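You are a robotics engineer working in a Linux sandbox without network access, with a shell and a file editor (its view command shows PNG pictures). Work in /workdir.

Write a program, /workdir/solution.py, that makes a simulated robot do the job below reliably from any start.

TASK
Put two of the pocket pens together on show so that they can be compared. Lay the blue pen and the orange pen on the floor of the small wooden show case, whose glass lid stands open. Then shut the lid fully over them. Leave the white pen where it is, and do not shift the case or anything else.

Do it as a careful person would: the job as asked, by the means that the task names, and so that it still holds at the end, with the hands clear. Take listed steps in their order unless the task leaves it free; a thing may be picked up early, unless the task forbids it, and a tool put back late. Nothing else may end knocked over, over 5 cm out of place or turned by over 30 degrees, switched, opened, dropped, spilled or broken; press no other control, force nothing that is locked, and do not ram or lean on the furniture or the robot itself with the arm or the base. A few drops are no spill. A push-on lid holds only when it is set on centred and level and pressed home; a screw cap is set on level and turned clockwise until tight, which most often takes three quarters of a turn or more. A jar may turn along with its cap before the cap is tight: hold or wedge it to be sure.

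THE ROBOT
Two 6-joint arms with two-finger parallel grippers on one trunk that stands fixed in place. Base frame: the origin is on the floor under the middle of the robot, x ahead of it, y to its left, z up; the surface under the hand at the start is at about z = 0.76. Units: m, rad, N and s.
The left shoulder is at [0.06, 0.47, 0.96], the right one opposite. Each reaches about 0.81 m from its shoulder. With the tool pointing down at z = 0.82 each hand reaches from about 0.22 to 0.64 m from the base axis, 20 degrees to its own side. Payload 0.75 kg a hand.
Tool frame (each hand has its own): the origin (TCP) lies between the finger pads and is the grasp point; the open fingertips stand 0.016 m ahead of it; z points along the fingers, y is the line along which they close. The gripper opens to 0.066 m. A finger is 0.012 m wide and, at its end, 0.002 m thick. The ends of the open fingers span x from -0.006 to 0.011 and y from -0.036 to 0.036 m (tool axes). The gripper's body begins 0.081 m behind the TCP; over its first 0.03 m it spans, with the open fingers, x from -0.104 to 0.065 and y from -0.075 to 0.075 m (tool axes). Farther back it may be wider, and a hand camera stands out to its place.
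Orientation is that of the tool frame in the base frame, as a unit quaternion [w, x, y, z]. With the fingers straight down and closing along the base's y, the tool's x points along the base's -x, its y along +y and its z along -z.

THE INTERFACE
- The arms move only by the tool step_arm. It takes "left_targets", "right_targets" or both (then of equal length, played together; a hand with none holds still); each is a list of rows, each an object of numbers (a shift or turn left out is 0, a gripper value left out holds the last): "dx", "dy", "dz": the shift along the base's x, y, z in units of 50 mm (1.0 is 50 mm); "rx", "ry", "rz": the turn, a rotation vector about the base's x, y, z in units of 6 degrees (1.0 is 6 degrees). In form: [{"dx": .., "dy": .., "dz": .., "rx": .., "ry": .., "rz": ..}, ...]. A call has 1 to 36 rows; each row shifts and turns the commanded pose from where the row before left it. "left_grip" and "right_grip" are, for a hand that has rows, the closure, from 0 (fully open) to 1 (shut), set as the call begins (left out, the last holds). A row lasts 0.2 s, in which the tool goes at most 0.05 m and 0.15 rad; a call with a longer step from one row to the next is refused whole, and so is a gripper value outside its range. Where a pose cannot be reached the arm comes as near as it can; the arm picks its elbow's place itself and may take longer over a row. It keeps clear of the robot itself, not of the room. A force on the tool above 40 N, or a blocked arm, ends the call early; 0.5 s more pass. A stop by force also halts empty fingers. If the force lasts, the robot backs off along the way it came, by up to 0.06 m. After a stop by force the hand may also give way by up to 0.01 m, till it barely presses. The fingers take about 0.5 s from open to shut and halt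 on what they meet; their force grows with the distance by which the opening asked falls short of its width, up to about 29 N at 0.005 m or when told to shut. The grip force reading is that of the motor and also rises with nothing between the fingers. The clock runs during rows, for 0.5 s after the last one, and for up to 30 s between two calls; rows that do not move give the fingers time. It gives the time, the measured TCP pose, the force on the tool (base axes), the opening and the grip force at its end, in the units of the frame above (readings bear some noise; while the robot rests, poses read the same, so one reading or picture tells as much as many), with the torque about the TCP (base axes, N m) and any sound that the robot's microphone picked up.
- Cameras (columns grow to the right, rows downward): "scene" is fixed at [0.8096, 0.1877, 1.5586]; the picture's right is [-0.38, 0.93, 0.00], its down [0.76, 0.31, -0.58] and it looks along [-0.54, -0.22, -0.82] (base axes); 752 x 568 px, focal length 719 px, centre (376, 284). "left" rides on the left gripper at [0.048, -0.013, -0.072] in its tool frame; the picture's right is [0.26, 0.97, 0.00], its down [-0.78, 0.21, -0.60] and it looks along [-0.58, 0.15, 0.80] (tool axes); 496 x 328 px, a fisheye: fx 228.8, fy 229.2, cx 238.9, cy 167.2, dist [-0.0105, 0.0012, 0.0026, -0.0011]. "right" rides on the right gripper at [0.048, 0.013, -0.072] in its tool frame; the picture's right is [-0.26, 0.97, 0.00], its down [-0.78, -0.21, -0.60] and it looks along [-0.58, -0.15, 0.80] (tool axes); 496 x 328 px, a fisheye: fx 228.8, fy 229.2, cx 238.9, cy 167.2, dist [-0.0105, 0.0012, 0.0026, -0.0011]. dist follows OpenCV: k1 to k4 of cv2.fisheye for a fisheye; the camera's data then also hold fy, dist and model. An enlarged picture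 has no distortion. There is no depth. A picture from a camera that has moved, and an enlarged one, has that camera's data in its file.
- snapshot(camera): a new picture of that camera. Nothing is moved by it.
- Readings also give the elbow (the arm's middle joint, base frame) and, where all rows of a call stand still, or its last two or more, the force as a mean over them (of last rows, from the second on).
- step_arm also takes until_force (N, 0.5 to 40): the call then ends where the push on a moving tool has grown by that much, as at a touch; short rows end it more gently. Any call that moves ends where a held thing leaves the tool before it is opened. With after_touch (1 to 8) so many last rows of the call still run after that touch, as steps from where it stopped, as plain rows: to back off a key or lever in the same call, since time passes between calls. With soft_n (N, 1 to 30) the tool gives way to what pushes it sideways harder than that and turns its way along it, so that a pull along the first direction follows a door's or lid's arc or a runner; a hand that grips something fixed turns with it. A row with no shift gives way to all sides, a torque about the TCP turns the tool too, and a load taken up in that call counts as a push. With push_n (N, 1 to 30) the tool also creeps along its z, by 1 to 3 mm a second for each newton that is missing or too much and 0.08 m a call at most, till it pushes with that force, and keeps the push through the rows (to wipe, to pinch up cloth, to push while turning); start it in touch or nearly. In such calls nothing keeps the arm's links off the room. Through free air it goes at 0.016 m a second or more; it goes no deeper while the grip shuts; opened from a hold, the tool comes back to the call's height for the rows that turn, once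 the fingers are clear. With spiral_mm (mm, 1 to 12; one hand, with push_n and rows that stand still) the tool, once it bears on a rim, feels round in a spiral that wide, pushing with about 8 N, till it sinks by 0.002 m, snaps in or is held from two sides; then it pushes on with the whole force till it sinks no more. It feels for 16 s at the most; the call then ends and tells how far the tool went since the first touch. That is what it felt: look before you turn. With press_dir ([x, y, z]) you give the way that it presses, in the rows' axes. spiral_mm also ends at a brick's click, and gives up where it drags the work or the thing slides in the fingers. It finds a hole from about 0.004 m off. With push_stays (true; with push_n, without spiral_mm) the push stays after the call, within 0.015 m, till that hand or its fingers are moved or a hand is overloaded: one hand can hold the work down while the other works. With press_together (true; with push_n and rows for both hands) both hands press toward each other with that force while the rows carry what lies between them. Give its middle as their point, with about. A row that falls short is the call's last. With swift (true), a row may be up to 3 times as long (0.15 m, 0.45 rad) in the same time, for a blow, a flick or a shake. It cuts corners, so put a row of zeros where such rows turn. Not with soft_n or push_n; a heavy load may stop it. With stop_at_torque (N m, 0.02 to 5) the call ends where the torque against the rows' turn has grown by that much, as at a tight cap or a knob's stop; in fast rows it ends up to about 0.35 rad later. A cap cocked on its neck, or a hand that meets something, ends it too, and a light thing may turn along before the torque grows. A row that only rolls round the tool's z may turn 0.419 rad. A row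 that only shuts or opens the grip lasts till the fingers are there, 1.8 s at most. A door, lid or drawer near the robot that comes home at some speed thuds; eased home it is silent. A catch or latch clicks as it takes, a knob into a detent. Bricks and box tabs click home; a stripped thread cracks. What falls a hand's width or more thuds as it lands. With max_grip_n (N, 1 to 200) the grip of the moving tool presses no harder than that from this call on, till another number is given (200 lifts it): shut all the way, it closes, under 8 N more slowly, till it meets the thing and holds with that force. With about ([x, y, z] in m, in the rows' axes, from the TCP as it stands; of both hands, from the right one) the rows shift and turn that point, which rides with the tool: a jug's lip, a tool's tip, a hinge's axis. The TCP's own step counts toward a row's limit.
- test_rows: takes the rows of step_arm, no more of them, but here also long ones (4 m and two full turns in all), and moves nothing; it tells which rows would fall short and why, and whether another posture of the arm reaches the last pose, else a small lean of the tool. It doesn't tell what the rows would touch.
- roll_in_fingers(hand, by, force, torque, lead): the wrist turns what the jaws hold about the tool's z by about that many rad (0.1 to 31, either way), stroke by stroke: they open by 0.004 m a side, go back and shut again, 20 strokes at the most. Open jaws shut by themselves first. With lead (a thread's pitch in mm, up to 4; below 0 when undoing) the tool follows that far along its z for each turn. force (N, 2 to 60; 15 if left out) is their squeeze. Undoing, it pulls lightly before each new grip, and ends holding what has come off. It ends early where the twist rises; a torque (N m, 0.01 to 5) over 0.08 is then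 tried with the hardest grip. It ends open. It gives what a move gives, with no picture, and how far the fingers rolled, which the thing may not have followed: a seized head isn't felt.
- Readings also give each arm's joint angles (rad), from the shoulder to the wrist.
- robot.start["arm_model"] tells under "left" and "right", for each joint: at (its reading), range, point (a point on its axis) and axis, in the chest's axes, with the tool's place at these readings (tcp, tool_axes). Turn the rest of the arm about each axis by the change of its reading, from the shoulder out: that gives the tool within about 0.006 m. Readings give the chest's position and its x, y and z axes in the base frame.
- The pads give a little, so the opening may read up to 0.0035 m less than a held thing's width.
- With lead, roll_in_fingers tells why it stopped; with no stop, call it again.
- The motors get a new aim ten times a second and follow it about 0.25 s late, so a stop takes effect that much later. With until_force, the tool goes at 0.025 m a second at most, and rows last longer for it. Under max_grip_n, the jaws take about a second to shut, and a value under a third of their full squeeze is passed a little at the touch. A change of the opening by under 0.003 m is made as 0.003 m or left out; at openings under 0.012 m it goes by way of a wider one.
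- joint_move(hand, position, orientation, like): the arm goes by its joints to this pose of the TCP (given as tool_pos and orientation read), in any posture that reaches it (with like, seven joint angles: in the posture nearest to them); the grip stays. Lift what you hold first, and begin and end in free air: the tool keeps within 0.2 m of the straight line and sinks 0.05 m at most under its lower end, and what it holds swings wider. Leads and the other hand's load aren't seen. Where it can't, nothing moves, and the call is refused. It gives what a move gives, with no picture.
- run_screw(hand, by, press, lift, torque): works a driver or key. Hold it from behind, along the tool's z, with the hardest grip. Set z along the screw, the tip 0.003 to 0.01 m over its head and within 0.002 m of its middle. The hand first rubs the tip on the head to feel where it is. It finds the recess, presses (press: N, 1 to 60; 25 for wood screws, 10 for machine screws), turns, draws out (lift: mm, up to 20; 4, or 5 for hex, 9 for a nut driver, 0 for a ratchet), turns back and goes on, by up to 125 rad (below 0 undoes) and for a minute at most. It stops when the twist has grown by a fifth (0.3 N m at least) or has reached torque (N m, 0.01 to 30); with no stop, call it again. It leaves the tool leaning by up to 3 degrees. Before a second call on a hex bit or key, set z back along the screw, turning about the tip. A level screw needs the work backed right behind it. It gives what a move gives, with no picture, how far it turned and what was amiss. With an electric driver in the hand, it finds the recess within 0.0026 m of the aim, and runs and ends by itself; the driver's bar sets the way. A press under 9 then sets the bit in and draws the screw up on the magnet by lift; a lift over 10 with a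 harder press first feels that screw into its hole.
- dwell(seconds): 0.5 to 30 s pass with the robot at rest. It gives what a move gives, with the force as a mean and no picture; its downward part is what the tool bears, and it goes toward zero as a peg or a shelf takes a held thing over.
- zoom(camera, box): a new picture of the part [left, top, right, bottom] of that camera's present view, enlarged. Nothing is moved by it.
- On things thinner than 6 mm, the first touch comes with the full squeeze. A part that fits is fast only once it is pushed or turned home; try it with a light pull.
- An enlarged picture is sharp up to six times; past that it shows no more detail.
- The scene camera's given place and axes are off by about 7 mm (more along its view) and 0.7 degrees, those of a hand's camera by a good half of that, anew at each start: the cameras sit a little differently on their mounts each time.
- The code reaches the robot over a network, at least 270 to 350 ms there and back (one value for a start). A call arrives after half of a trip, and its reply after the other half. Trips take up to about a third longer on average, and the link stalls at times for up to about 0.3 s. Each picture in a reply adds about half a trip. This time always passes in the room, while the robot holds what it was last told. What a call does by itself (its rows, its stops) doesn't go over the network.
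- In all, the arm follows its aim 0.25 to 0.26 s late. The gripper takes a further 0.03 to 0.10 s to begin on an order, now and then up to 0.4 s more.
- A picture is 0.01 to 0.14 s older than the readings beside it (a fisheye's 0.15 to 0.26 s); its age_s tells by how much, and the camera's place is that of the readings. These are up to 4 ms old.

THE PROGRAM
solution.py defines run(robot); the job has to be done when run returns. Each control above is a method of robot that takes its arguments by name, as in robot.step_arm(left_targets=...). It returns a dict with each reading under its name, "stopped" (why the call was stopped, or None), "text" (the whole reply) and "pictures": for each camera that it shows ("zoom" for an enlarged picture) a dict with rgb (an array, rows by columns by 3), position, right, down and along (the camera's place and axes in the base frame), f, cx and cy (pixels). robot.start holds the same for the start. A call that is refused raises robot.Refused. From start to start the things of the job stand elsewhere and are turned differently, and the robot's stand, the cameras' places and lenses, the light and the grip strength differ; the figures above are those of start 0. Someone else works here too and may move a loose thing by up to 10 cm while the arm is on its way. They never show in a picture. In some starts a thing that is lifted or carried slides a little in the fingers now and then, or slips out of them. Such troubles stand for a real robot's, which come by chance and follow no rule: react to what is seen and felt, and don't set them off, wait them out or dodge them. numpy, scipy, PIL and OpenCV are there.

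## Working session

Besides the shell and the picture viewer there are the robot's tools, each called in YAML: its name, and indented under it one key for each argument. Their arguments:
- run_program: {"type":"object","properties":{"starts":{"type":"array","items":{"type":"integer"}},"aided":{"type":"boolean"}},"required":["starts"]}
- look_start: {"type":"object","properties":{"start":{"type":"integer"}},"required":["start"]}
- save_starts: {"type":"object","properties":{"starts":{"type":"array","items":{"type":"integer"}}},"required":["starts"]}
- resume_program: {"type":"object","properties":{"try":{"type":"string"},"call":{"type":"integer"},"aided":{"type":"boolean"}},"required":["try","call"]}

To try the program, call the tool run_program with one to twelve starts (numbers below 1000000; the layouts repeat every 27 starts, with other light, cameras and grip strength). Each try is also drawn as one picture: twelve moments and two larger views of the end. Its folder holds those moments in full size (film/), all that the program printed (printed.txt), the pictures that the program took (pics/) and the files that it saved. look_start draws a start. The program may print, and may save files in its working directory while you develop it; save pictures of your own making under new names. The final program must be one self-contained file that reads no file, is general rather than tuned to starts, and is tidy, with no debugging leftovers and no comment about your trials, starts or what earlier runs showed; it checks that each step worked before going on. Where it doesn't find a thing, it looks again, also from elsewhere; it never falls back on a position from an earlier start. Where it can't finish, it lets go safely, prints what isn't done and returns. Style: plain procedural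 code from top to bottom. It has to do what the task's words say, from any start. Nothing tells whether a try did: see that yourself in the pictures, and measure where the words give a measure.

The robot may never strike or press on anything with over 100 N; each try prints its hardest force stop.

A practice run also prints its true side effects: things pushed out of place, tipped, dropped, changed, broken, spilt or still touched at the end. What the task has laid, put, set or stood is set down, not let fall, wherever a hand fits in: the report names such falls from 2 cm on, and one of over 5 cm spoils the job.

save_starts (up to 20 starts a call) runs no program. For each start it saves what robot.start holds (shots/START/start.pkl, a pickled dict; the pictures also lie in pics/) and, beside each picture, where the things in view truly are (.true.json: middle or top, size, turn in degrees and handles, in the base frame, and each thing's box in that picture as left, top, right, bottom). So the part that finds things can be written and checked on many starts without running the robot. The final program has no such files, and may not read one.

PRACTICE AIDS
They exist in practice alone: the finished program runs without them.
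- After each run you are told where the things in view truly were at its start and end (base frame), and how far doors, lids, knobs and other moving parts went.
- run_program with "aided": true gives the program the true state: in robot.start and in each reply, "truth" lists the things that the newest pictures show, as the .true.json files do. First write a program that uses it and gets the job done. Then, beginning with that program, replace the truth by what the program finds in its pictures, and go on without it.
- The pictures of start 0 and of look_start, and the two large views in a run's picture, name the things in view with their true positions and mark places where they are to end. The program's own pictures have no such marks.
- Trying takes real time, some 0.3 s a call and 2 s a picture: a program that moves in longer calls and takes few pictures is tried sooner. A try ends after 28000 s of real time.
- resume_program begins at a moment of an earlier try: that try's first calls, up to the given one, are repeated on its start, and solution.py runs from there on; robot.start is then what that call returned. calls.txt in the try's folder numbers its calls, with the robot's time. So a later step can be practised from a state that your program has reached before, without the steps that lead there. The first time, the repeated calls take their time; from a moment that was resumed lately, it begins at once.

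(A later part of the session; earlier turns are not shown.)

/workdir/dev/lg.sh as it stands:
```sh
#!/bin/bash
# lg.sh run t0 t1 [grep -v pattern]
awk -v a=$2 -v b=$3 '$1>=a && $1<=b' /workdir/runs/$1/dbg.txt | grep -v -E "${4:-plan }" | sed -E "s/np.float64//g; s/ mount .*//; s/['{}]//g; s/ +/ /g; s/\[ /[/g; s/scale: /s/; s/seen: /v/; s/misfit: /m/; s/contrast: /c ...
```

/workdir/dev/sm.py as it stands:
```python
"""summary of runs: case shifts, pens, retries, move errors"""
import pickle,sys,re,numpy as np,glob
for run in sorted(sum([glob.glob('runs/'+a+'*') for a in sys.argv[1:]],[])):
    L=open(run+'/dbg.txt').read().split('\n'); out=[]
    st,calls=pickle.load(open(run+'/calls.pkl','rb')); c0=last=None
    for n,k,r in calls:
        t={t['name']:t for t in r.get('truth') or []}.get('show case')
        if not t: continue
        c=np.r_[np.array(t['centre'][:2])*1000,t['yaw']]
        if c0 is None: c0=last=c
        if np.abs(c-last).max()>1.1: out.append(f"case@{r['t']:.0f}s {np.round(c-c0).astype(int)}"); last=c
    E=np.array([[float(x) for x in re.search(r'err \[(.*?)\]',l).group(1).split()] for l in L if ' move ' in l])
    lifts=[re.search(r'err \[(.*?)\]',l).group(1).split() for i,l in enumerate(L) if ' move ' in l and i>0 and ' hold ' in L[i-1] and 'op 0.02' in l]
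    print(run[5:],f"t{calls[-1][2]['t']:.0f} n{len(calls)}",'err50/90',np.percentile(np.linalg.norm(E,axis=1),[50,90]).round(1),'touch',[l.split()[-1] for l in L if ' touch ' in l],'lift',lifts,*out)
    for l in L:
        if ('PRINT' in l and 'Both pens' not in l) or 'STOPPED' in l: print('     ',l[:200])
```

run_program:
  starts: [12,15,33,36,3]
  aided: true

```text
start 12: the program ran to its end; ended at 252 s after 145 calls; force stops 0; side effects: none; picture: runs/016_start12/film.png
truly, at the start (base frame, m): blue slider pen middle [0.482, 0.216, 0.765], turned -129.0 degrees; show case floor top [0.445, 0.05, 0.766], turned -90.0 degrees; orange slider pen middle [0.358, -0.158, 0.765], turned -54.0 degrees; show case lid middle [0.516, 0.05, 0.843], turned to 100.0 degrees (shut 0.0, open 100.0); orange pen thumb slider middle [0.364, -0.167, 0.772], slid to 0.0 (shut 0.0, open 0.008); show case middle [0.445, 0.05, 0.773], turned -90.0 degrees; blue pen thumb slider middle [0.476, 0.208, 0.772], slid to 0.0 (shut 0.0, open 0.008); white slider pen middle [0.443, 0.29, 0.765], turned 0.0 degrees; white pen thumb slider middle [0.453, 0.29, 0.772], slid to 0.0 (shut 0.0, open 0.008); carabiner gate middle [0.556, -0.33, 0.767], turned to -0.0 degrees (shut 0.0, open 32.0); steel carabiner middle [0.569, -0.329, 0.767], turned -82.0 degrees; capsule cap middle [0.57, -0.397, 0.802], turned -90.0 degrees
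truly, at the end (base frame, m): blue slider pen middle [0.431, 0.043, 0.772], turned -89.0 degrees; show case floor top [0.448, 0.048, 0.766], turned -90.0 degrees; orange slider pen middle [0.472, 0.052, 0.771], turned -88.0 degrees; show case lid middle [0.447, 0.048, 0.79], turned to -0.0 degrees (shut 0.0, open 100.0); white slider pen middle [0.443, 0.29, 0.765], turned 0.0 degrees; white pen thumb slider middle [0.453, 0.29, 0.772], slid to 0.0 (shut 0.0, open 0.008); capsule cap middle [0.57, -0.397, 0.802], turned -90.0 degrees; pill capsule middle [0.57, -0.397, 0.782], turned -90.0 degrees; carabiner gate middle [0.556, -0.33, 0.767], turned to -0.0 degrees (shut 0.0, open 32.0); steel carabiner middle [0.569, -0.329, 0.767], turned -82.0 degrees; yellow fob light middle [0.567, -0.439, 0.768], turned -29.0 degrees; felt tray middle [0.615, -0.382, 0.768], turned -90.0 degrees; pocket scale middle [0.622, 0.448, 0.769], turned -93.0 degrees; brass whistle middle [0.64, -0.449, 0.769], turned -6.0 degrees; show case middle [0.448, 0.048, 0.773], turned -90.0 degrees; blue pen thumb slider middle [0.426, 0.032, 0.769], slid to 0.0 (shut 0.0, open 0.008)
truly, parts that move: show case lid turns from 0 (shut) to 100 (open) degrees: 100 at the start, -0 to 100 on the way, -0 at the end; orange pen thumb slider slides from 0 (shut) to 8 (open) mm: 0 at the start, 0 to 0 on the way, 0 at the end; blue pen thumb slider slides from 0 (shut) to 8 (open) mm: 0 at the start, 0 to 0 on the way, 0 at the end; white pen thumb slider slides from 0 (shut) to 8 (open) mm: 0 at the start, 0 to 0 on the way, 0 at the end; carabiner gate turns from 0 (shut) to 32 (open) degrees: -0 at the start, -0 to -0 on the way, -0 at the end; tare key slides from 0 (shut) to 2 (open) mm: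 -0 at the start, -0 to -0 on the way, -0 at the end; scale power key slides from 0 (shut) to 2 (open) mm: -0 at the start, -0 to -0 on the way, -0 at the end; lifting lever turns from 0 (shut) to 38 (open) degrees: -0 at the start, -0 to -0 on the way, -0 at the end
Trying again: staged drop
Both pens lie in the case and its lid is shut.

start 15: the program ran to its end; ended at 245 s after 142 calls; force stops 0; side effects: none; picture: runs/016_start15/film.png
truly, at the start (base frame, m): blue slider pen middle [0.312, 0.1, 0.765], turned -173.0 degrees; show case floor top [0.38, -0.069, 0.766], turned -90.0 degrees; orange slider pen middle [0.426, -0.246, 0.765], turned -121.0 degrees; show case lid middle [0.451, -0.069, 0.843], turned to 100.0 degrees (shut 0.0, open 100.0); blue pen thumb slider middle [0.302, 0.099, 0.772], slid to 0.0 (shut 0.0, open 0.008); show case middle [0.38, -0.069, 0.773], turned -90.0 degrees; white pen thumb slider middle [0.388, 0.171, 0.772], slid to 0.0 (shut 0.0, open 0.008); orange pen thumb slider middle [0.421, -0.255, 0.772], slid to 0.0 (shut 0.0, open 0.008); white slider pen middle [0.378, 0.171, 0.765], turned 0.0 degrees; tare key middle [0.576, 0.116, 0.777], slid to -0.0 (shut 0.0, open 0.002); scale power key middle [0.58, 0.184, 0.777], slid to -0.0 (shut 0.0, open 0.002)
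truly, at the end (base frame, m): blue slider pen middle [0.357, -0.08, 0.772], turned -89.0 degrees; show case floor top [0.379, -0.069, 0.766], turned -90.0 degrees; orange slider pen middle [0.398, -0.071, 0.771], turned -90.0 degrees; show case lid middle [0.378, -0.069, 0.79], turned to -0.0 degrees (shut 0.0, open 100.0); white pen thumb slider middle [0.388, 0.171, 0.772], slid to 0.0 (shut 0.0, open 0.008); white slider pen middle [0.378, 0.171, 0.765], turned 0.0 degrees; blue pen thumb slider middle [0.351, -0.09, 0.769], slid to 0.0 (shut 0.0, open 0.008); digital caliper middle [0.582, 0.391, 0.763], turned -88.0 degrees; orange pen thumb slider middle [0.398, -0.081, 0.778], slid to 0.0 (shut 0.0, open 0.008); show case middle [0.379, -0.069, 0.773], turned -90.0 degrees; scale power key middle [0.58, 0.184, 0.777], slid to -0.0 (shut 0.0, open 0.002); check weight middle [0.645, 0.24, 0.772], turned -90.0 degrees; tare key middle [0.576, 0.116, 0.777], slid to -0.0 (shut 0.0, open 0.002)
truly, parts that move: show case lid turns from 0 (shut) to 100 (open) degrees: 100 at the start, -0 to 100 on the way, -0 at the end; blue pen thumb slider slides from 0 (shut) to 8 (open) mm: 0 at the start, 0 to 0 on the way, 0 at the end; white pen thumb slider slides from 0 (shut) to 8 (open) mm: 0 at the start, 0 to 0 on the way, 0 at the end; orange pen thumb slider slides from 0 (shut) to 8 (open) mm: 0 at the start, 0 to 0 on the way, 0 at the end; tare key slides from 0 (shut) to 2 (open) mm: -0 at the start, -0 to -0 on the way, -0 at the end; scale power key slides from 0 (shut) to 2 (open) mm: -0 at the start, -0 to -0 on the way, -0 at the end; caliper slider slides from 0 (shut) to 150 (open) mm: -0 at the start, -0 to -0 on the way, -0 at the end; lifting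 lever turns from 0 (shut) to 38 (open) degrees: -0 at the start, -0 to -0 on the way, -0 at the end
Trying again: staged drop
Both pens lie in the case and its lid is shut.

start 33: the program ran to its end; ended at 263 s after 143 calls; force stops 0; side effects: none; picture: runs/016_start33/film.png
truly, at the start (base frame, m): blue slider pen middle [0.39, 0.194, 0.765], turned -11.0 degrees; show case floor top [0.38, -0.009, 0.766], turned -90.0 degrees; orange slider pen middle [0.372, -0.2, 0.765], turned 65.0 degrees; show case lid middle [0.451, -0.009, 0.843], turned to 100.0 degrees (shut 0.0, open 100.0); blue pen thumb slider middle [0.4, 0.192, 0.772], slid to 0.0 (shut 0.0, open 0.008); white pen thumb slider middle [0.388, 0.231, 0.772], slid to 0.0 (shut 0.0, open 0.008); white slider pen middle [0.378, 0.231, 0.765], turned 0.0 degrees; show case middle [0.38, -0.009, 0.773], turned -90.0 degrees; orange pen thumb slider middle [0.377, -0.19, 0.772], slid to 0.0 (shut 0.0, open 0.008); tare key middle [0.576, 0.316, 0.777], slid to -0.0 (shut 0.0, open 0.002); scale power key middle [0.58, 0.384, 0.777], slid to -0.0 (shut 0.0, open 0.002); pocket scale middle [0.622, 0.348, 0.769], turned -93.0 degrees
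truly, at the end (base frame, m): blue slider pen middle [0.345, -0.01, 0.772], turned -90.0 degrees; show case floor top [0.38, -0.008, 0.766], turned -91.0 degrees; orange slider pen middle [0.377, -0.005, 0.771], turned 90.0 degrees; show case lid middle [0.379, -0.008, 0.79], turned to -0.0 degrees (shut 0.0, open 100.0); white pen thumb slider middle [0.388, 0.231, 0.772], slid to 0.0 (shut 0.0, open 0.008); white slider pen middle [0.378, 0.231, 0.765], turned 0.0 degrees; capsule cap middle [0.57, -0.497, 0.802], turned -90.0 degrees; steel carabiner middle [0.569, -0.429, 0.767], turned -82.0 degrees; pill capsule middle [0.57, -0.497, 0.782], turned -90.0 degrees; tare key middle [0.576, 0.316, 0.777], slid to -0.0 (shut 0.0, open 0.002); scale power key middle [0.58, 0.384, 0.777], slid to -0.0 (shut 0.0, open 0.002); yellow fob light middle [0.567, -0.539, 0.768], turned -29.0 degrees; felt tray middle [0.615, -0.482, 0.768], turned -90.0 degrees; pocket scale middle [0.622, 0.348, 0.769], turned -93.0 degrees; blue pen thumb slider middle [0.339, -0.021, 0.769], slid to 0.0 (shut 0.0, open 0.008); check weight middle [0.645, 0.44, 0.772], turned -90.0 degrees
truly, parts that move: show case lid turns from 0 (shut) to 100 (open) degrees: 100 at the start, -0 to 100 on the way, -0 at the end; blue pen thumb slider slides from 0 (shut) to 8 (open) mm: 0 at the start, 0 to 0 on the way, 0 at the end; white pen thumb slider slides from 0 (shut) to 8 (open) mm: 0 at the start, 0 to 0 on the way, 0 at the end; orange pen thumb slider slides from 0 (shut) to 8 (open) mm: 0 at the start, 0 to 0 on the way, 0 at the end; tare key slides from 0 (shut) to 2 (open) mm: -0 at the start, -0 to -0 on the way, -0 at the end; scale power key slides from 0 (shut) to 2 (open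) mm: -0 at the start, -0 to -0 on the way, -0 at the end; lifting lever turns from 0 (shut) to 38 (open) degrees: -0 at the start, -0 to -0 on the way, -0 at the end; carabiner gate turns from 0 (shut) to 32 (open) degrees: -0 at the start, -0 to -0 on the way, -0 at the end
Trying again: staged drop
Both pens lie in the case and its lid is shut.

start 36: the program ran to its end; ended at 248 s after 143 calls; force stops 0; side effects: none; picture: runs/016_start36/film.png
truly, at the start (base frame, m): blue slider pen middle [0.36, 0.206, 0.765], turned -68.0 degrees; show case floor top [0.38, 0.066, 0.766], turned -90.0 degrees; orange slider pen middle [0.353, -0.148, 0.765], turned 49.0 degrees; show case lid middle [0.451, 0.066, 0.843], turned to 100.0 degrees (shut 0.0, open 100.0); blue pen thumb slider middle [0.364, 0.196, 0.772], slid to 0.0 (shut 0.0, open 0.008); white pen thumb slider middle [0.388, 0.306, 0.772], slid to 0.0 (shut 0.0, open 0.008); orange pen thumb slider middle [0.359, -0.14, 0.772], slid to 0.0 (shut 0.0, open 0.008); white slider pen middle [0.378, 0.306, 0.765], turned 0.0 degrees; show case middle [0.38, 0.066, 0.773], turned -90.0 degrees; carabiner gate middle [0.556, -0.23, 0.767], turned to -0.0 degrees (shut 0.0, open 32.0); steel carabiner middle [0.569, -0.229, 0.767], turned -82.0 degrees; capsule cap middle [0.57, -0.297, 0.802], turned -90.0 degrees; pill capsule middle [0.57, -0.297, 0.782], turned -90.0 degrees; felt tray middle [0.615, -0.282, 0.768], turned -90.0 degrees; striped linen tea towel middle [0.741, 0.15, 0.761], its own corners [[0.531, 0.455, 0.761], [0.534, -0.145, 0.761], [0.957, -0.149, 0.761], [0.954, 0.451, 0.762]], 100% lying open; yellow fob light middle [0.567, -0.339, 0.768], turned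 -29.0 degrees
truly, at the end (base frame, m): blue slider pen middle [0.362, 0.064, 0.771], turned -91.0 degrees; show case floor top [0.38, 0.066, 0.766], turned -90.0 degrees; orange slider pen middle [0.399, 0.071, 0.771], turned 92.0 degrees; show case lid middle [0.38, 0.066, 0.79], turned to -0.0 degrees (shut 0.0, open 100.0); white pen thumb slider middle [0.388, 0.306, 0.772], slid to 0.0 (shut 0.0, open 0.008); white slider pen middle [0.378, 0.306, 0.765], turned 0.0 degrees; capsule cap middle [0.57, -0.297, 0.802], turned -90.0 degrees; pill capsule middle [0.57, -0.297, 0.782], turned -90.0 degrees; fob light button middle [0.576, -0.344, 0.773], slid to -0.0 (shut 0.0, open 0.002); yellow fob light middle [0.567, -0.339, 0.768], turned -29.0 degrees; carabiner gate middle [0.556, -0.23, 0.767], turned to -0.0 degrees (shut 0.0, open 32.0); steel carabiner middle [0.569, -0.229, 0.767], turned -82.0 degrees; orange pen thumb slider middle [0.393, 0.081, 0.775], slid to 0.0 (shut 0.0, open 0.008); test pad middle [0.612, -0.468, 0.764], turned -93.0 degrees; felt tray middle [0.615, -0.282, 0.768], turned -90.0 degrees; show case middle [0.38, 0.066, 0.773], turned -90.0 degrees
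truly, parts that move: show case lid turns from 0 (shut) to 100 (open) degrees: 100 at the start, -0 to 100 on the way, -0 at the end; blue pen thumb slider slides from 0 (shut) to 8 (open) mm: 0 at the start, 0 to 0 on the way, 0 at the end; white pen thumb slider slides from 0 (shut) to 8 (open) mm: 0 at the start, 0 to 0 on the way, 0 at the end; orange pen thumb slider slides from 0 (shut) to 8 (open) mm: 0 at the start, 0 to 0 on the way, 0 at the end; carabiner gate turns from 0 (shut) to 32 (open) degrees: -0 at the start, -0 to -0 on the way, -0 at the end; fob light button slides from 0 (shut) to 2 (open) mm: -0 at the start, -0 to -0 on the way, -0 at the end; turntable key slides from 0 (shut) to 2 (open) mm: -0 at the start, -0 to -0 on the way, -0 at the end
Trying again: staged drop
Both pens lie in the case and its lid is shut.

start 3: the program ran to its end; ended at 539 s after 308 calls; force stops 0; side effects: case was pushed out of place; picture: runs/016_start3/film.png
truly, at the start (base frame, m): blue slider pen middle [0.531, 0.163, 0.765], turned -6.0 degrees; show case floor top [0.478, 0.0, 0.766], turned -90.0 degrees; orange slider pen middle [0.44, -0.211, 0.765], turned -93.0 degrees; show case lid middle [0.549, 0.0, 0.843], turned to 100.0 degrees (shut 0.0, open 100.0); orange pen thumb slider middle [0.439, -0.221, 0.772], slid to 0.0 (shut 0.0, open 0.008); white slider pen middle [0.476, 0.24, 0.765], turned 0.0 degrees; show case middle [0.478, 0.0, 0.773], turned -90.0 degrees; white pen thumb slider middle [0.486, 0.24, 0.772], slid to 0.0 (shut 0.0, open 0.008); blue pen thumb slider middle [0.541, 0.162, 0.772], slid to 0.0 (shut 0.0, open 0.008)
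truly, at the end (base frame, m): blue slider pen middle [0.511, 0.13, 0.774], turned -102.0 degrees; show case floor top [0.535, 0.127, 0.766], turned -102.0 degrees; orange slider pen middle [0.439, -0.211, 0.765], turned -94.0 degrees; show case lid middle [0.604, 0.112, 0.843], turned to 100.0 degrees (shut 0.0, open 100.0); orange pen thumb slider middle [0.439, -0.221, 0.772], slid to 0.0 (shut 0.0, open 0.008); white slider pen middle [0.476, 0.24, 0.765], turned 0.0 degrees; white pen thumb slider middle [0.486, 0.24, 0.772], slid to 0.0 (shut 0.0, open 0.008); show case middle [0.535, 0.127, 0.773], turned -102.0 degrees
truly, parts that move: show case lid turns from 0 (shut) to 100 (open) degrees: 100 at the start, 100 to 100 on the way, 100 at the end; orange pen thumb slider slides from 0 (shut) to 8 (open) mm: 0 at the start, 0 to 0 on the way, 0 at the end; white pen thumb slider slides from 0 (shut) to 8 (open) mm: 0 at the start, 0 to 0 on the way, 0 at the end; blue pen thumb slider slides from 0 (shut) to 8 (open) mm: 0 at the start, 0 to 0 on the way, 0 at the end; carabiner gate turns from 0 (shut) to 32 (open) degrees: -0 at the start, -0 to -0 on the way, -0 at the end
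Trying again: staged drop
Trying again: the fingers missed the blue pen
Trying again: the right hand can't get at the blue pen
Trying again: the right hand can't get at the blue pen
Trying again: the right arm was stopped: stopped in row 5 (right hand): the held thing left the tool; the commanded pose is now the measured one
Trying again: the blue pen has moved
Trying again: the case has been moved
Not done: the blue pen is not on the case's floor; the orange pen is not on the case's floor; the lid is not shut
```

```bash
cd /workdir; dev/lg.sh 016_start3 83 260 "case \[|view| find orange None|move . 1 .*op 0.0(29|30|66)" | sed 's/likeness: /l/' | cut -c1-160 | head -130
```

```text
 88.8 move r 2 [320. -370. 1020.] [0. 0. 0.] err [1.7 3.7 0.8] [0.3 1.6 -1. ] F [12.9, 7.2, 3.2] op 0.0211 
 90.4 find blue [3.3 36.5 5.5] 263 s0.86, v1.0, m0.05, c0.15, l0.18 true [4. 41. 24. -97. 60.]
 90.4 plan left blue 5.5 [-96.8 15. 20. ] -0.005
 90.4 plan right blue 12.1 [83.2 30. -10. ] 0.01
 98.1 calibrate True [6.4 -19.9 0.9] [-1.4 -0. 3. ]
 98.1 find blue [7.1 57.4 11.1] 260 s1.34, v1.0, m0.05, c0.17, l0.12 true [4. 41. 24. -97. 60.]
 98.1 perch [4.2 58.1 23.5]
 98.1 plan right blue -2.3 [80.5 30. -10. ] 0.01
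 103.6 move r 1 [483.9 38.5 828.6] [80.5 30. -10. ] err [-1.8 -0.9 -1.4] [-0.2 -0.6 0.1] F [-17.1, -20.6, 2.7] op 0.03 
 104.9 move r 1 [483.9 38.5 828.6] [80.5 30. -10. ] err [1.7 0.5 1. ] [-0.1 -0. 0.1] F [-19.3, -20.8, 2.5] op 0.03 
 106.1 move r 1 [483.9 38.5 828.6] [80.5 30. -10. ] err [0.1 1.2 0.1] [0. 0.5 -0.3] F [22.1, 25.5, -5.1] op 0.03 
 107.6 move r 1 [483.9 38.5 817. ] [80.5 30. -10. ] err [-0.6 -2.8 -1.8] [0. -0.4 0.2] F [-16.7, -17.8, 3.6] op 0.03 
 109.0 move r 1 [483.9 38.5 809.5] [80.5 30. -10. ] err [0.8 0.9 2.1] [-0.2 0.5 -0. ] F [-6.5, -8.4, 4.6] op 0.03 
 110.3 move r 1 [483.9 38.5 807.6] [80.5 30. -10. ] err [-0.6 0.8 -0.8] [-0.2 -0.2 -0.1] F [-16.7, -20.8, 3.4] op 0.03 
 111.5 move r 1 [483.3 39.2 803.7] [80.3 29.8 -10.1] err [0.9 1. 3.2] [-0.1 0.5 -0.2] F [2.1, 1.7, 5.5] op 0.03 
 113.8 touch 4.0
 115.3 grip 0.0096 33.1
 115.3 picked [485.4 42.3 810.4] [80.1 30.9 -10.4]
 117.2 move r 1 [485.4 42.3 848.4] [80.1 30.9 -10.4] err [-0.7 -0.9 -5.7] [-0.4 -0. 0. ] F [-0.1, 1.2, -8.8] op 0.0096 
 118.4 move r 1 [485.4 42.3 848.4] [80.1 30.9 -10.4] err [-0.1 1.1 1.3] [-0. 0.1 -0.1] F [-1.8, -3.5, -8.4] op 0.0096 
 120.1 move r 1 [485.3 43.4 837.7] [80.1 31. -10.5] err [-1.5 -3.2 -0.7] [-0.1 -0.2 -0.1] F [-2.2, -2.4, 2.6] op 0.0096 
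 121.7 move r 1 [485.3 43.4 825. ] [80.1 31. -10.5] err [-0.5 0.8 -1. ] [0.3 0.1 0.1] F [-17.6, -20.4, 3.5] op 0.0096 
 123.4 move r 1 [485.3 43.4 812. ] [80.1 31. -10.5] err [-2. -0.8 -2.7] [0.3 -0.1 0.1] F [7.4, 6.4, 8.5] op 0.0096 
 124.6 move r 1 [485.3 43.4 806.3] [80.1 31. -10.5] err [-1.3 -0.6 2.8] [-0.4 0.2 -0.1] F [-15.8, -20.0, 10.2] op 0.0096 
 125.7 touch 32.6
 129.1 move r 1 [478.9 34.4 856.4] [80.1 31.3 -10.7] err [0.5 1. 1.5] [-0.3 -0. -0. ] F [18.0, 23.5, -5.1] op 0.0205 
 129.1 find blue [-3.1 36.6 5.5] 261 s0.86, v1.0, m0.07, c0.16, l0.18 true [-3. 38. 23. -97. 60.]
 129.1 plan left blue 4.3 [-99.4 15. 20. ] -0.005
 129.1 plan right blue 11.7 [80.6 22. -10. ] 0.01
 129.1 plan right blue 11.7 [80.6 22. -10. ] 0.01
 133.4 move r 1 [455.8 -39.5 848.7] [80.6 22. -10. ] err [0.8 0. -0.3] [-0.1 0.6 -0.1] F [15.2, 16.3, -5.6] op 0.0205 
 133.4 find blue [7. 58.3 11.1] 258 s1.34, v1.0, m0.11, c0.19, l0.1 true [-3. 38. 23. -97. 60.]
 133.4 find white [-109. 14.3 11.1] 84 true [-4. 235. 5. 0. 0.]
 133.4 plan right blue 11.2 [78.3 30. -10. ] 0.01
 136.2 move r 1 [462. -27.6 844.4] [78.3 30. -10. ] err [-0.5 -1.9 0.3] [0.2 -0.5 0.3] F [9.7, 12.1, 0.2] op 0.0205 
 136.2 find blue [16.6 109.7 11.1] 251 s0.9, v0.86, m0.04, c0.23, l0.37 true [-3. 38. 23. -97. 60.]
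 136.2 find white [-101.4 9.7 11.1] 84 true [-4. 235. 5. 0. 0.]
 136.2 plan right blue -58.4 [70.7 30. -20. ] 0.025
 136.2 PRINT Trying again: the right hand cant get at the blue pen
 139.5 move r 1 [456.7 -38.6 891.9] [78.5 29.5 -9.7] err [-0.3 -0.5 -1.2] [-0.1 -0. -0.1] F [6.5, 6.8, -6.4] op 0.0205 
 139.5 find blue [-1.9 35.9 5.5] 263 s0.88, v1.0, m0.02, c0.14, l0.2 true [-3. 38. 23. -97. 60.]
 139.5 plan left blue 4.5 [-96.8 15. 20. ] -0.005
 139.5 plan right blue 11.7 [83.2 22. -10. ] 0.01
 144.8 move r 1 [458. -55.4 875. ] [90.1 10. -10. ] err [0.1 1.4 0.4] [0.3 0.4 0.4] F [-16.6, -18.3, -0.6] op 0.0205 
 147.1 calibrate True [5.4 -22.6 0.9] [-1.5 -0.2 3.6]
 147.1 find blue [0. 55.3 11.1] 261 s1.34, v1.0, m0.02, c0.17, l0.14 true [-3. 38. 23. -97. 60.]
 147.1 perch [-2.1 59.2 23.5]
 147.1 plan right blue -3.3 [81.5 30. -10. ] 0.01
 160.0 touch 3.5
 161.4 grip 0.0096 33.3
 161.4 picked [477.1 39.2 806.4] [81.6 30.9 -10.6]
 163.3 move r 1 [477.1 39.2 844.4] [81.6 30.9 -10.6] err [0. 2.4 -1. ] [0.2 -0.1 0.4] F [-1.6, -2.2, -8.4] op 0.0096 
 164.9 move r 1 [477.1 41.6 831.4] [81.8 30.8 -10.1] err [-1.6 -1.4 0.4] [0. 0.2 -0.2] F [-10.4, -11.6, 3.0] op 0.0096 
 166.6 move r 1 [477.1 41.6 819.8] [81.8 30.8 -10.1] err [0.1 -0.3 -0.5] [0. 0.4 -0.1] F [-15.1, -16.2, 2.4] op 0.0096 
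 168.2 move r 1 [477.1 41.6 807.3] [81.8 30.8 -10.1] err [3.6 4.6 7.1] [-0.6 1.6 -1.1] F [5.1, 4.2, 4.3] op 0.0096 
 169.9 move r 1 [477.1 41.6 802.4] [81.8 30.8 -10.1] err [-0.2 -2.8 0.3] [-0.2 0.3 0.2] F [11.4, 14.2, 10.1] op 0.0095 
 171.1 move r 1 [477.1 41.6 799.7] [81.8 30.8 -10.1] err [-0.6 -3.3 2.6] [0.1 -0.1 0.2] F [-14.3, -18.3, 12.9] op 0.0095 
 172.2 touch 25.8
 175.7 move r 1 [473. 27.2 850. ] [81.5 31.3 -10.2] err [0.3 2.8 2.1] [0.2 -0.1 0. ] F [16.9, 21.1, -6.1] op 0.0205 
 175.7 find blue [-11.6 33. 5.5] 264 s0.88, v1.0, m0.12, c0.19, l0.2 true [-11. 33. 22. -96. 60.]
 175.7 plan left blue 9.1 [-96. 15. 10.] 0.01
 175.7 plan right blue 11.3 [84. 30. 0.] 0.01
 175.7 plan right blue 11.3 [84. 30. 0.] 0.01
 179.9 move r 1 [463.6 -55.9 844.2] [84. 30. 0.] err [-0.2 -0.4 0.8] [-0.5 0.4 0. ] F [15.6, 13.6, -6.5] op 0.0205 
 179.9 find blue [-0.8 107.7 11.1] 79 s1.08, v1.0, m0.03, c0.21, l0.35 true [-11. 33. 22. -96. 60.]
 179.9 find white [-7.7 211.4 11.1] 24 true [-3. 234. 5. 0. 0.]
 179.9 plan right blue -31.4 [79. 30. -20.] 0.025
 179.9 PRINT Trying again: the right hand cant get at the blue pen
 183.2 move r 1 [462.2 -66.4 892.3] [83.5 30.4 0. ] err [0.8 -0.3 -3.2] [0.3 -0.3 0.3] F [-1.1, -0.4, -8.7] op 0.0205 
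 183.2 find blue [-10.4 33.3 5.5] 266 s0.9, v1.0, m0.07, c0.13, l0.15 true [-11. 33. 22. -96. 60.]
 183.2 plan left blue 9.8 [-94. 15. 10.] 0.01
 183.2 plan right blue 11.3 [86. 30. -10.] 0.01
 188.6 move r 1 [458. -55.4 875. ] [90.1 10. -10. ] err [-3.4 -1.5 1.1] [0.8 0. -0.2] F [-16.0, -18.9, -0.8] op 0.0205 
 190.2 calibrate True [6.9 -23.9 0.9] [-1.5 -0.1 3.6]
 190.2 find blue [-9.1 47.7 11.1] 264 s1.34, v1.0, m0.01, c0.16, l0.13 true [-11. 33. 22. -96. 60.]
 190.2 perch [-10.5 59.6 23.5]
 190.2 plan right blue -2.4 [83.9 30. -10. ] 0.01
 207.1 touch 2.9
 208.6 grip 0.0096 33.2
 208.6 picked [472.5 39.2 807.8] [83.4 29.9 -10. ]
 208.6 STOPPED stopped in row 5 (right hand): the held thing left the tool; the commanded pose is now the measured one
 211.1 PRINT Trying again: the right arm was stopped: stopped in row 5 (right hand): the held thing left the tool; the commanded pose is now the measured one
 214.6 move r 1 [469.7 30.4 890.3] [83.3 29.9 -9.6] err [2.5 0.4 -5.5] [-0.2 -0.3 0. ] F [18.8, 23.4, -3.6] op 0.0211 
 214.6 find blue [-34. 25. 5.5] 287 s0.9, v1.0, m0.14, c0.23, l0.26 true [-35. 25. 21. -77. 83.]
 214.6 plan left blue -11.7 [-73.1 15. 20. ] 0.025
 214.6 plan right blue -28.3 [106.9 22. 0. ] 0.025
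 221.4 move r 2 [320. -370. 1020.] [0. 0. 0.] err [-0.1 5. -0. ] [0.7 1.8 -1.4] F [12.1, 6.6, 2.1] op 0.0211 
 228.8 calibrate True [0.6 -25.9 -0.4] [-0.5 -1.7 7.2]
 228.8 find blue [-35.2 20.6 11.1] 287 s0.94, v1.0, m0.04, c0.23, l0.39 true [-35. 25. 21. -77. 83.]
 228.8 perch [-48.6 68.6 23.5]
 228.8 find orange [-62.4 31.2 11.1] 291 s1.32, v0.81, m0.34, c0.06, l-0.37 true [-40. -218. 5. -93. 0.]
 228.8 plan left blue 12.1 [-73.4 22. 10. ] 0.01
 233.7 move l 1 [431.2 55.1 828.7] [-73.4 22. 10. ] err [0.8 -1.6 2.8] [0.3 0.1 0.7] F [14.4, -14.6, -5.9] op 0.03 
 235.0 move l 1 [431.2 55.1 828.7] [-73.4 22. 10. ] err [-0.4 0.5 1.1] [0.2 0.2 -0.1] F [2.0, -2.1, 3.7] op 0.03 
 236.6 move l 1 [431.2 55.1 817.8] [-73.4 22. 10. ] err [-0.5 1.1 0.8] [-0.1 -0.3 -0.1] F [-2.3, 2.9, 5.2] op 0.03 
 238.1 move l 1 [431.2 55.1 811.4] [-73.4 22. 10. ] err [-1.5 -0.2 0.1] [-0.1 -0.3 -0.2] F [-3.4, 3.6, 5.6] op 0.03 
 239.3 move l 1 [431.2 55.1 807.5] [-73.4 22. 10. ] err [1.1 -1.5 1.4] [0.4 0.8 0.1] F [1.0, -0.6, 5.3] op 0.03 
 240.6 move l 1 [432.3 53.6 805.9] [-72.9 22.8 10.1] err [0.2 0.6 -0.2] [-0.1 -0.3 0.1] F [1.0, -0.1, 5.6] op 0.03 
 242.0 move l 1 [432.5 54.2 802.7] [-73. 22.5 10.2] err [0.3 -0.1 0.4] [0.1 0.1 0.1] F [3.4, -2.1, 6.2] op 0.03 
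 243.2 move l 1 [432.8 54.1 800.1] [-72.9 22.7 10.3] err [-0.3 -0.4 0.3] [-0.1 0.4 0.1] F [2.0, -2.5, 7.3] op 0.03 
 244.3 touch -2.3
 245.7 grip 0.0095 32.8
 245.7 picked [432.3 53.6 801.9] [-73. 23.1 10.2]
 247.6 move l 1 [432.3 53.6 839.9] [-73. 23.1 10.2] err [-1.8 0.6 -1.4] [-0.1 -0.7 -0.1] F [-1.4, 1.8, -10.1] op 0.0094 
 250.9 move l 2 [522.3 143.6 839.9] [-73. 23.1 10.2] err [-1.8 -3.1 0.5] [-0.4 0.3 -0.5] F [-17.4, 8.7, 1.0] op 0.0096 
 252.2 move l 1 [522.3 143.6 839.9] [-73. 23.1 10.2] err [0.3 -0.8 -0.3] [-0.2 0.1 -0.1] F [9.5, -5.6, 1.1] op 0.0096 
 253.8 move l 1 [522.6 142.8 827.6] [-73.1 23.3 10.1] err [0.8 1.3 -1.7] [0.1 -0.2 0.1] F [-0.6, -0.3, 5.5] op 0.0096 
 255.5 move l 1 [522.6 142.8 813.9] [-73.1 23.3 10.1] err [0.3 -0.1 0.3] [0.4 0.3 0.3] F [3.2, -1.7, 6.1] op 0.0096 
 257.1 move l 1 [522.6 142.8 802.2] [-73.1 23.3 10.1] err [2. 0.8 1.2] [0.3 0.6 0.4] F [-2.4, -0.1, 6.1] op 0.0096 
 258.8 move l 1 [522.6 142.8 791.4] [-73.1 23.3 10.1] err [3. 1.1 0.6] [0.2 0. 0.9] F [-4.2, 2.9, 5.0] op 0.0096 
```

```bash
cd /workdir; python3 dev/sm.py 016 | cut -c1-600
```

```text
016_start12 t252 n145 err50/90 [2.3 4.8] touch ['3.6', '2.9', '3.0', '1.7', '-0.2', '0.9', '-1.4'] lift [] case@242s [ 3 -2  0]
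        40.6 PRINT Trying again: staged drop
016_start15 t244 n142 err50/90 [2.4 5.7] touch ['3.4', '-1.2', '3.1', '0.8', '3.2', '0.8', '0.4'] lift []
        41.6 PRINT Trying again: staged drop
016_start3 t539 n308 err50/90 [2.5 4.9] touch ['-0.5', '4.4', '4.0', '32.6', '3.5', '25.8', '2.9', '-2.3', '2.7', '1.9', '2.4', '2.2', '5.6', '2.1', '2.0'] lift [] case@79s [ 1  2 -1] case@113s [ 2  4 -1] case@174s [ 1  6 -2] case@246s [ 5  4 -2] case@252s [ 7  5 -3] case@264s [ 8  6 -5] case@326s [10  6 -5] case@398s [ 55 123 -11] case@400s [ 57 127 -12]
        44.3 PRINT Trying again: staged drop
        78.8 PRINT Trying again: the fingers missed the blue pen
       136.2 PRINT Trying again: the right hand can't get at the blue pen
       179.9 PRINT Trying again: the right hand can't get at the blue pen
       208.6 STOPPED stopped in row 5 (right hand): the held thing left the tool; the commanded pose is now the measured one
       211.1 PRINT Trying again: the right arm was stopped: stopped in row 5 (right hand): the held thing left the tool; the commanded pose is now the measured one
       288.2 PRINT Trying again: the blue pen has moved
       402.1 PRINT Trying again: the case has been moved
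       538.8 PRINT Not done: the blue pen is not on the case's floor; the orange pen is not on the case's floor; the lid is not shut
016_start33 t262 n143 err50/90 [2.5 6. ] touch ['-0.4', '3.2', '26.5', '1.5', '1.6', '1.1', '1.0'] lift []
        46.2 PRINT Trying again: staged drop
016_start36 t248 n143 err50/90 [2.2 4.1] touch ['3.0', '3.0', '1.6', '4.5', '6.6', '4.1', '0.2'] lift []
       102.9 PRINT Trying again: staged drop
```

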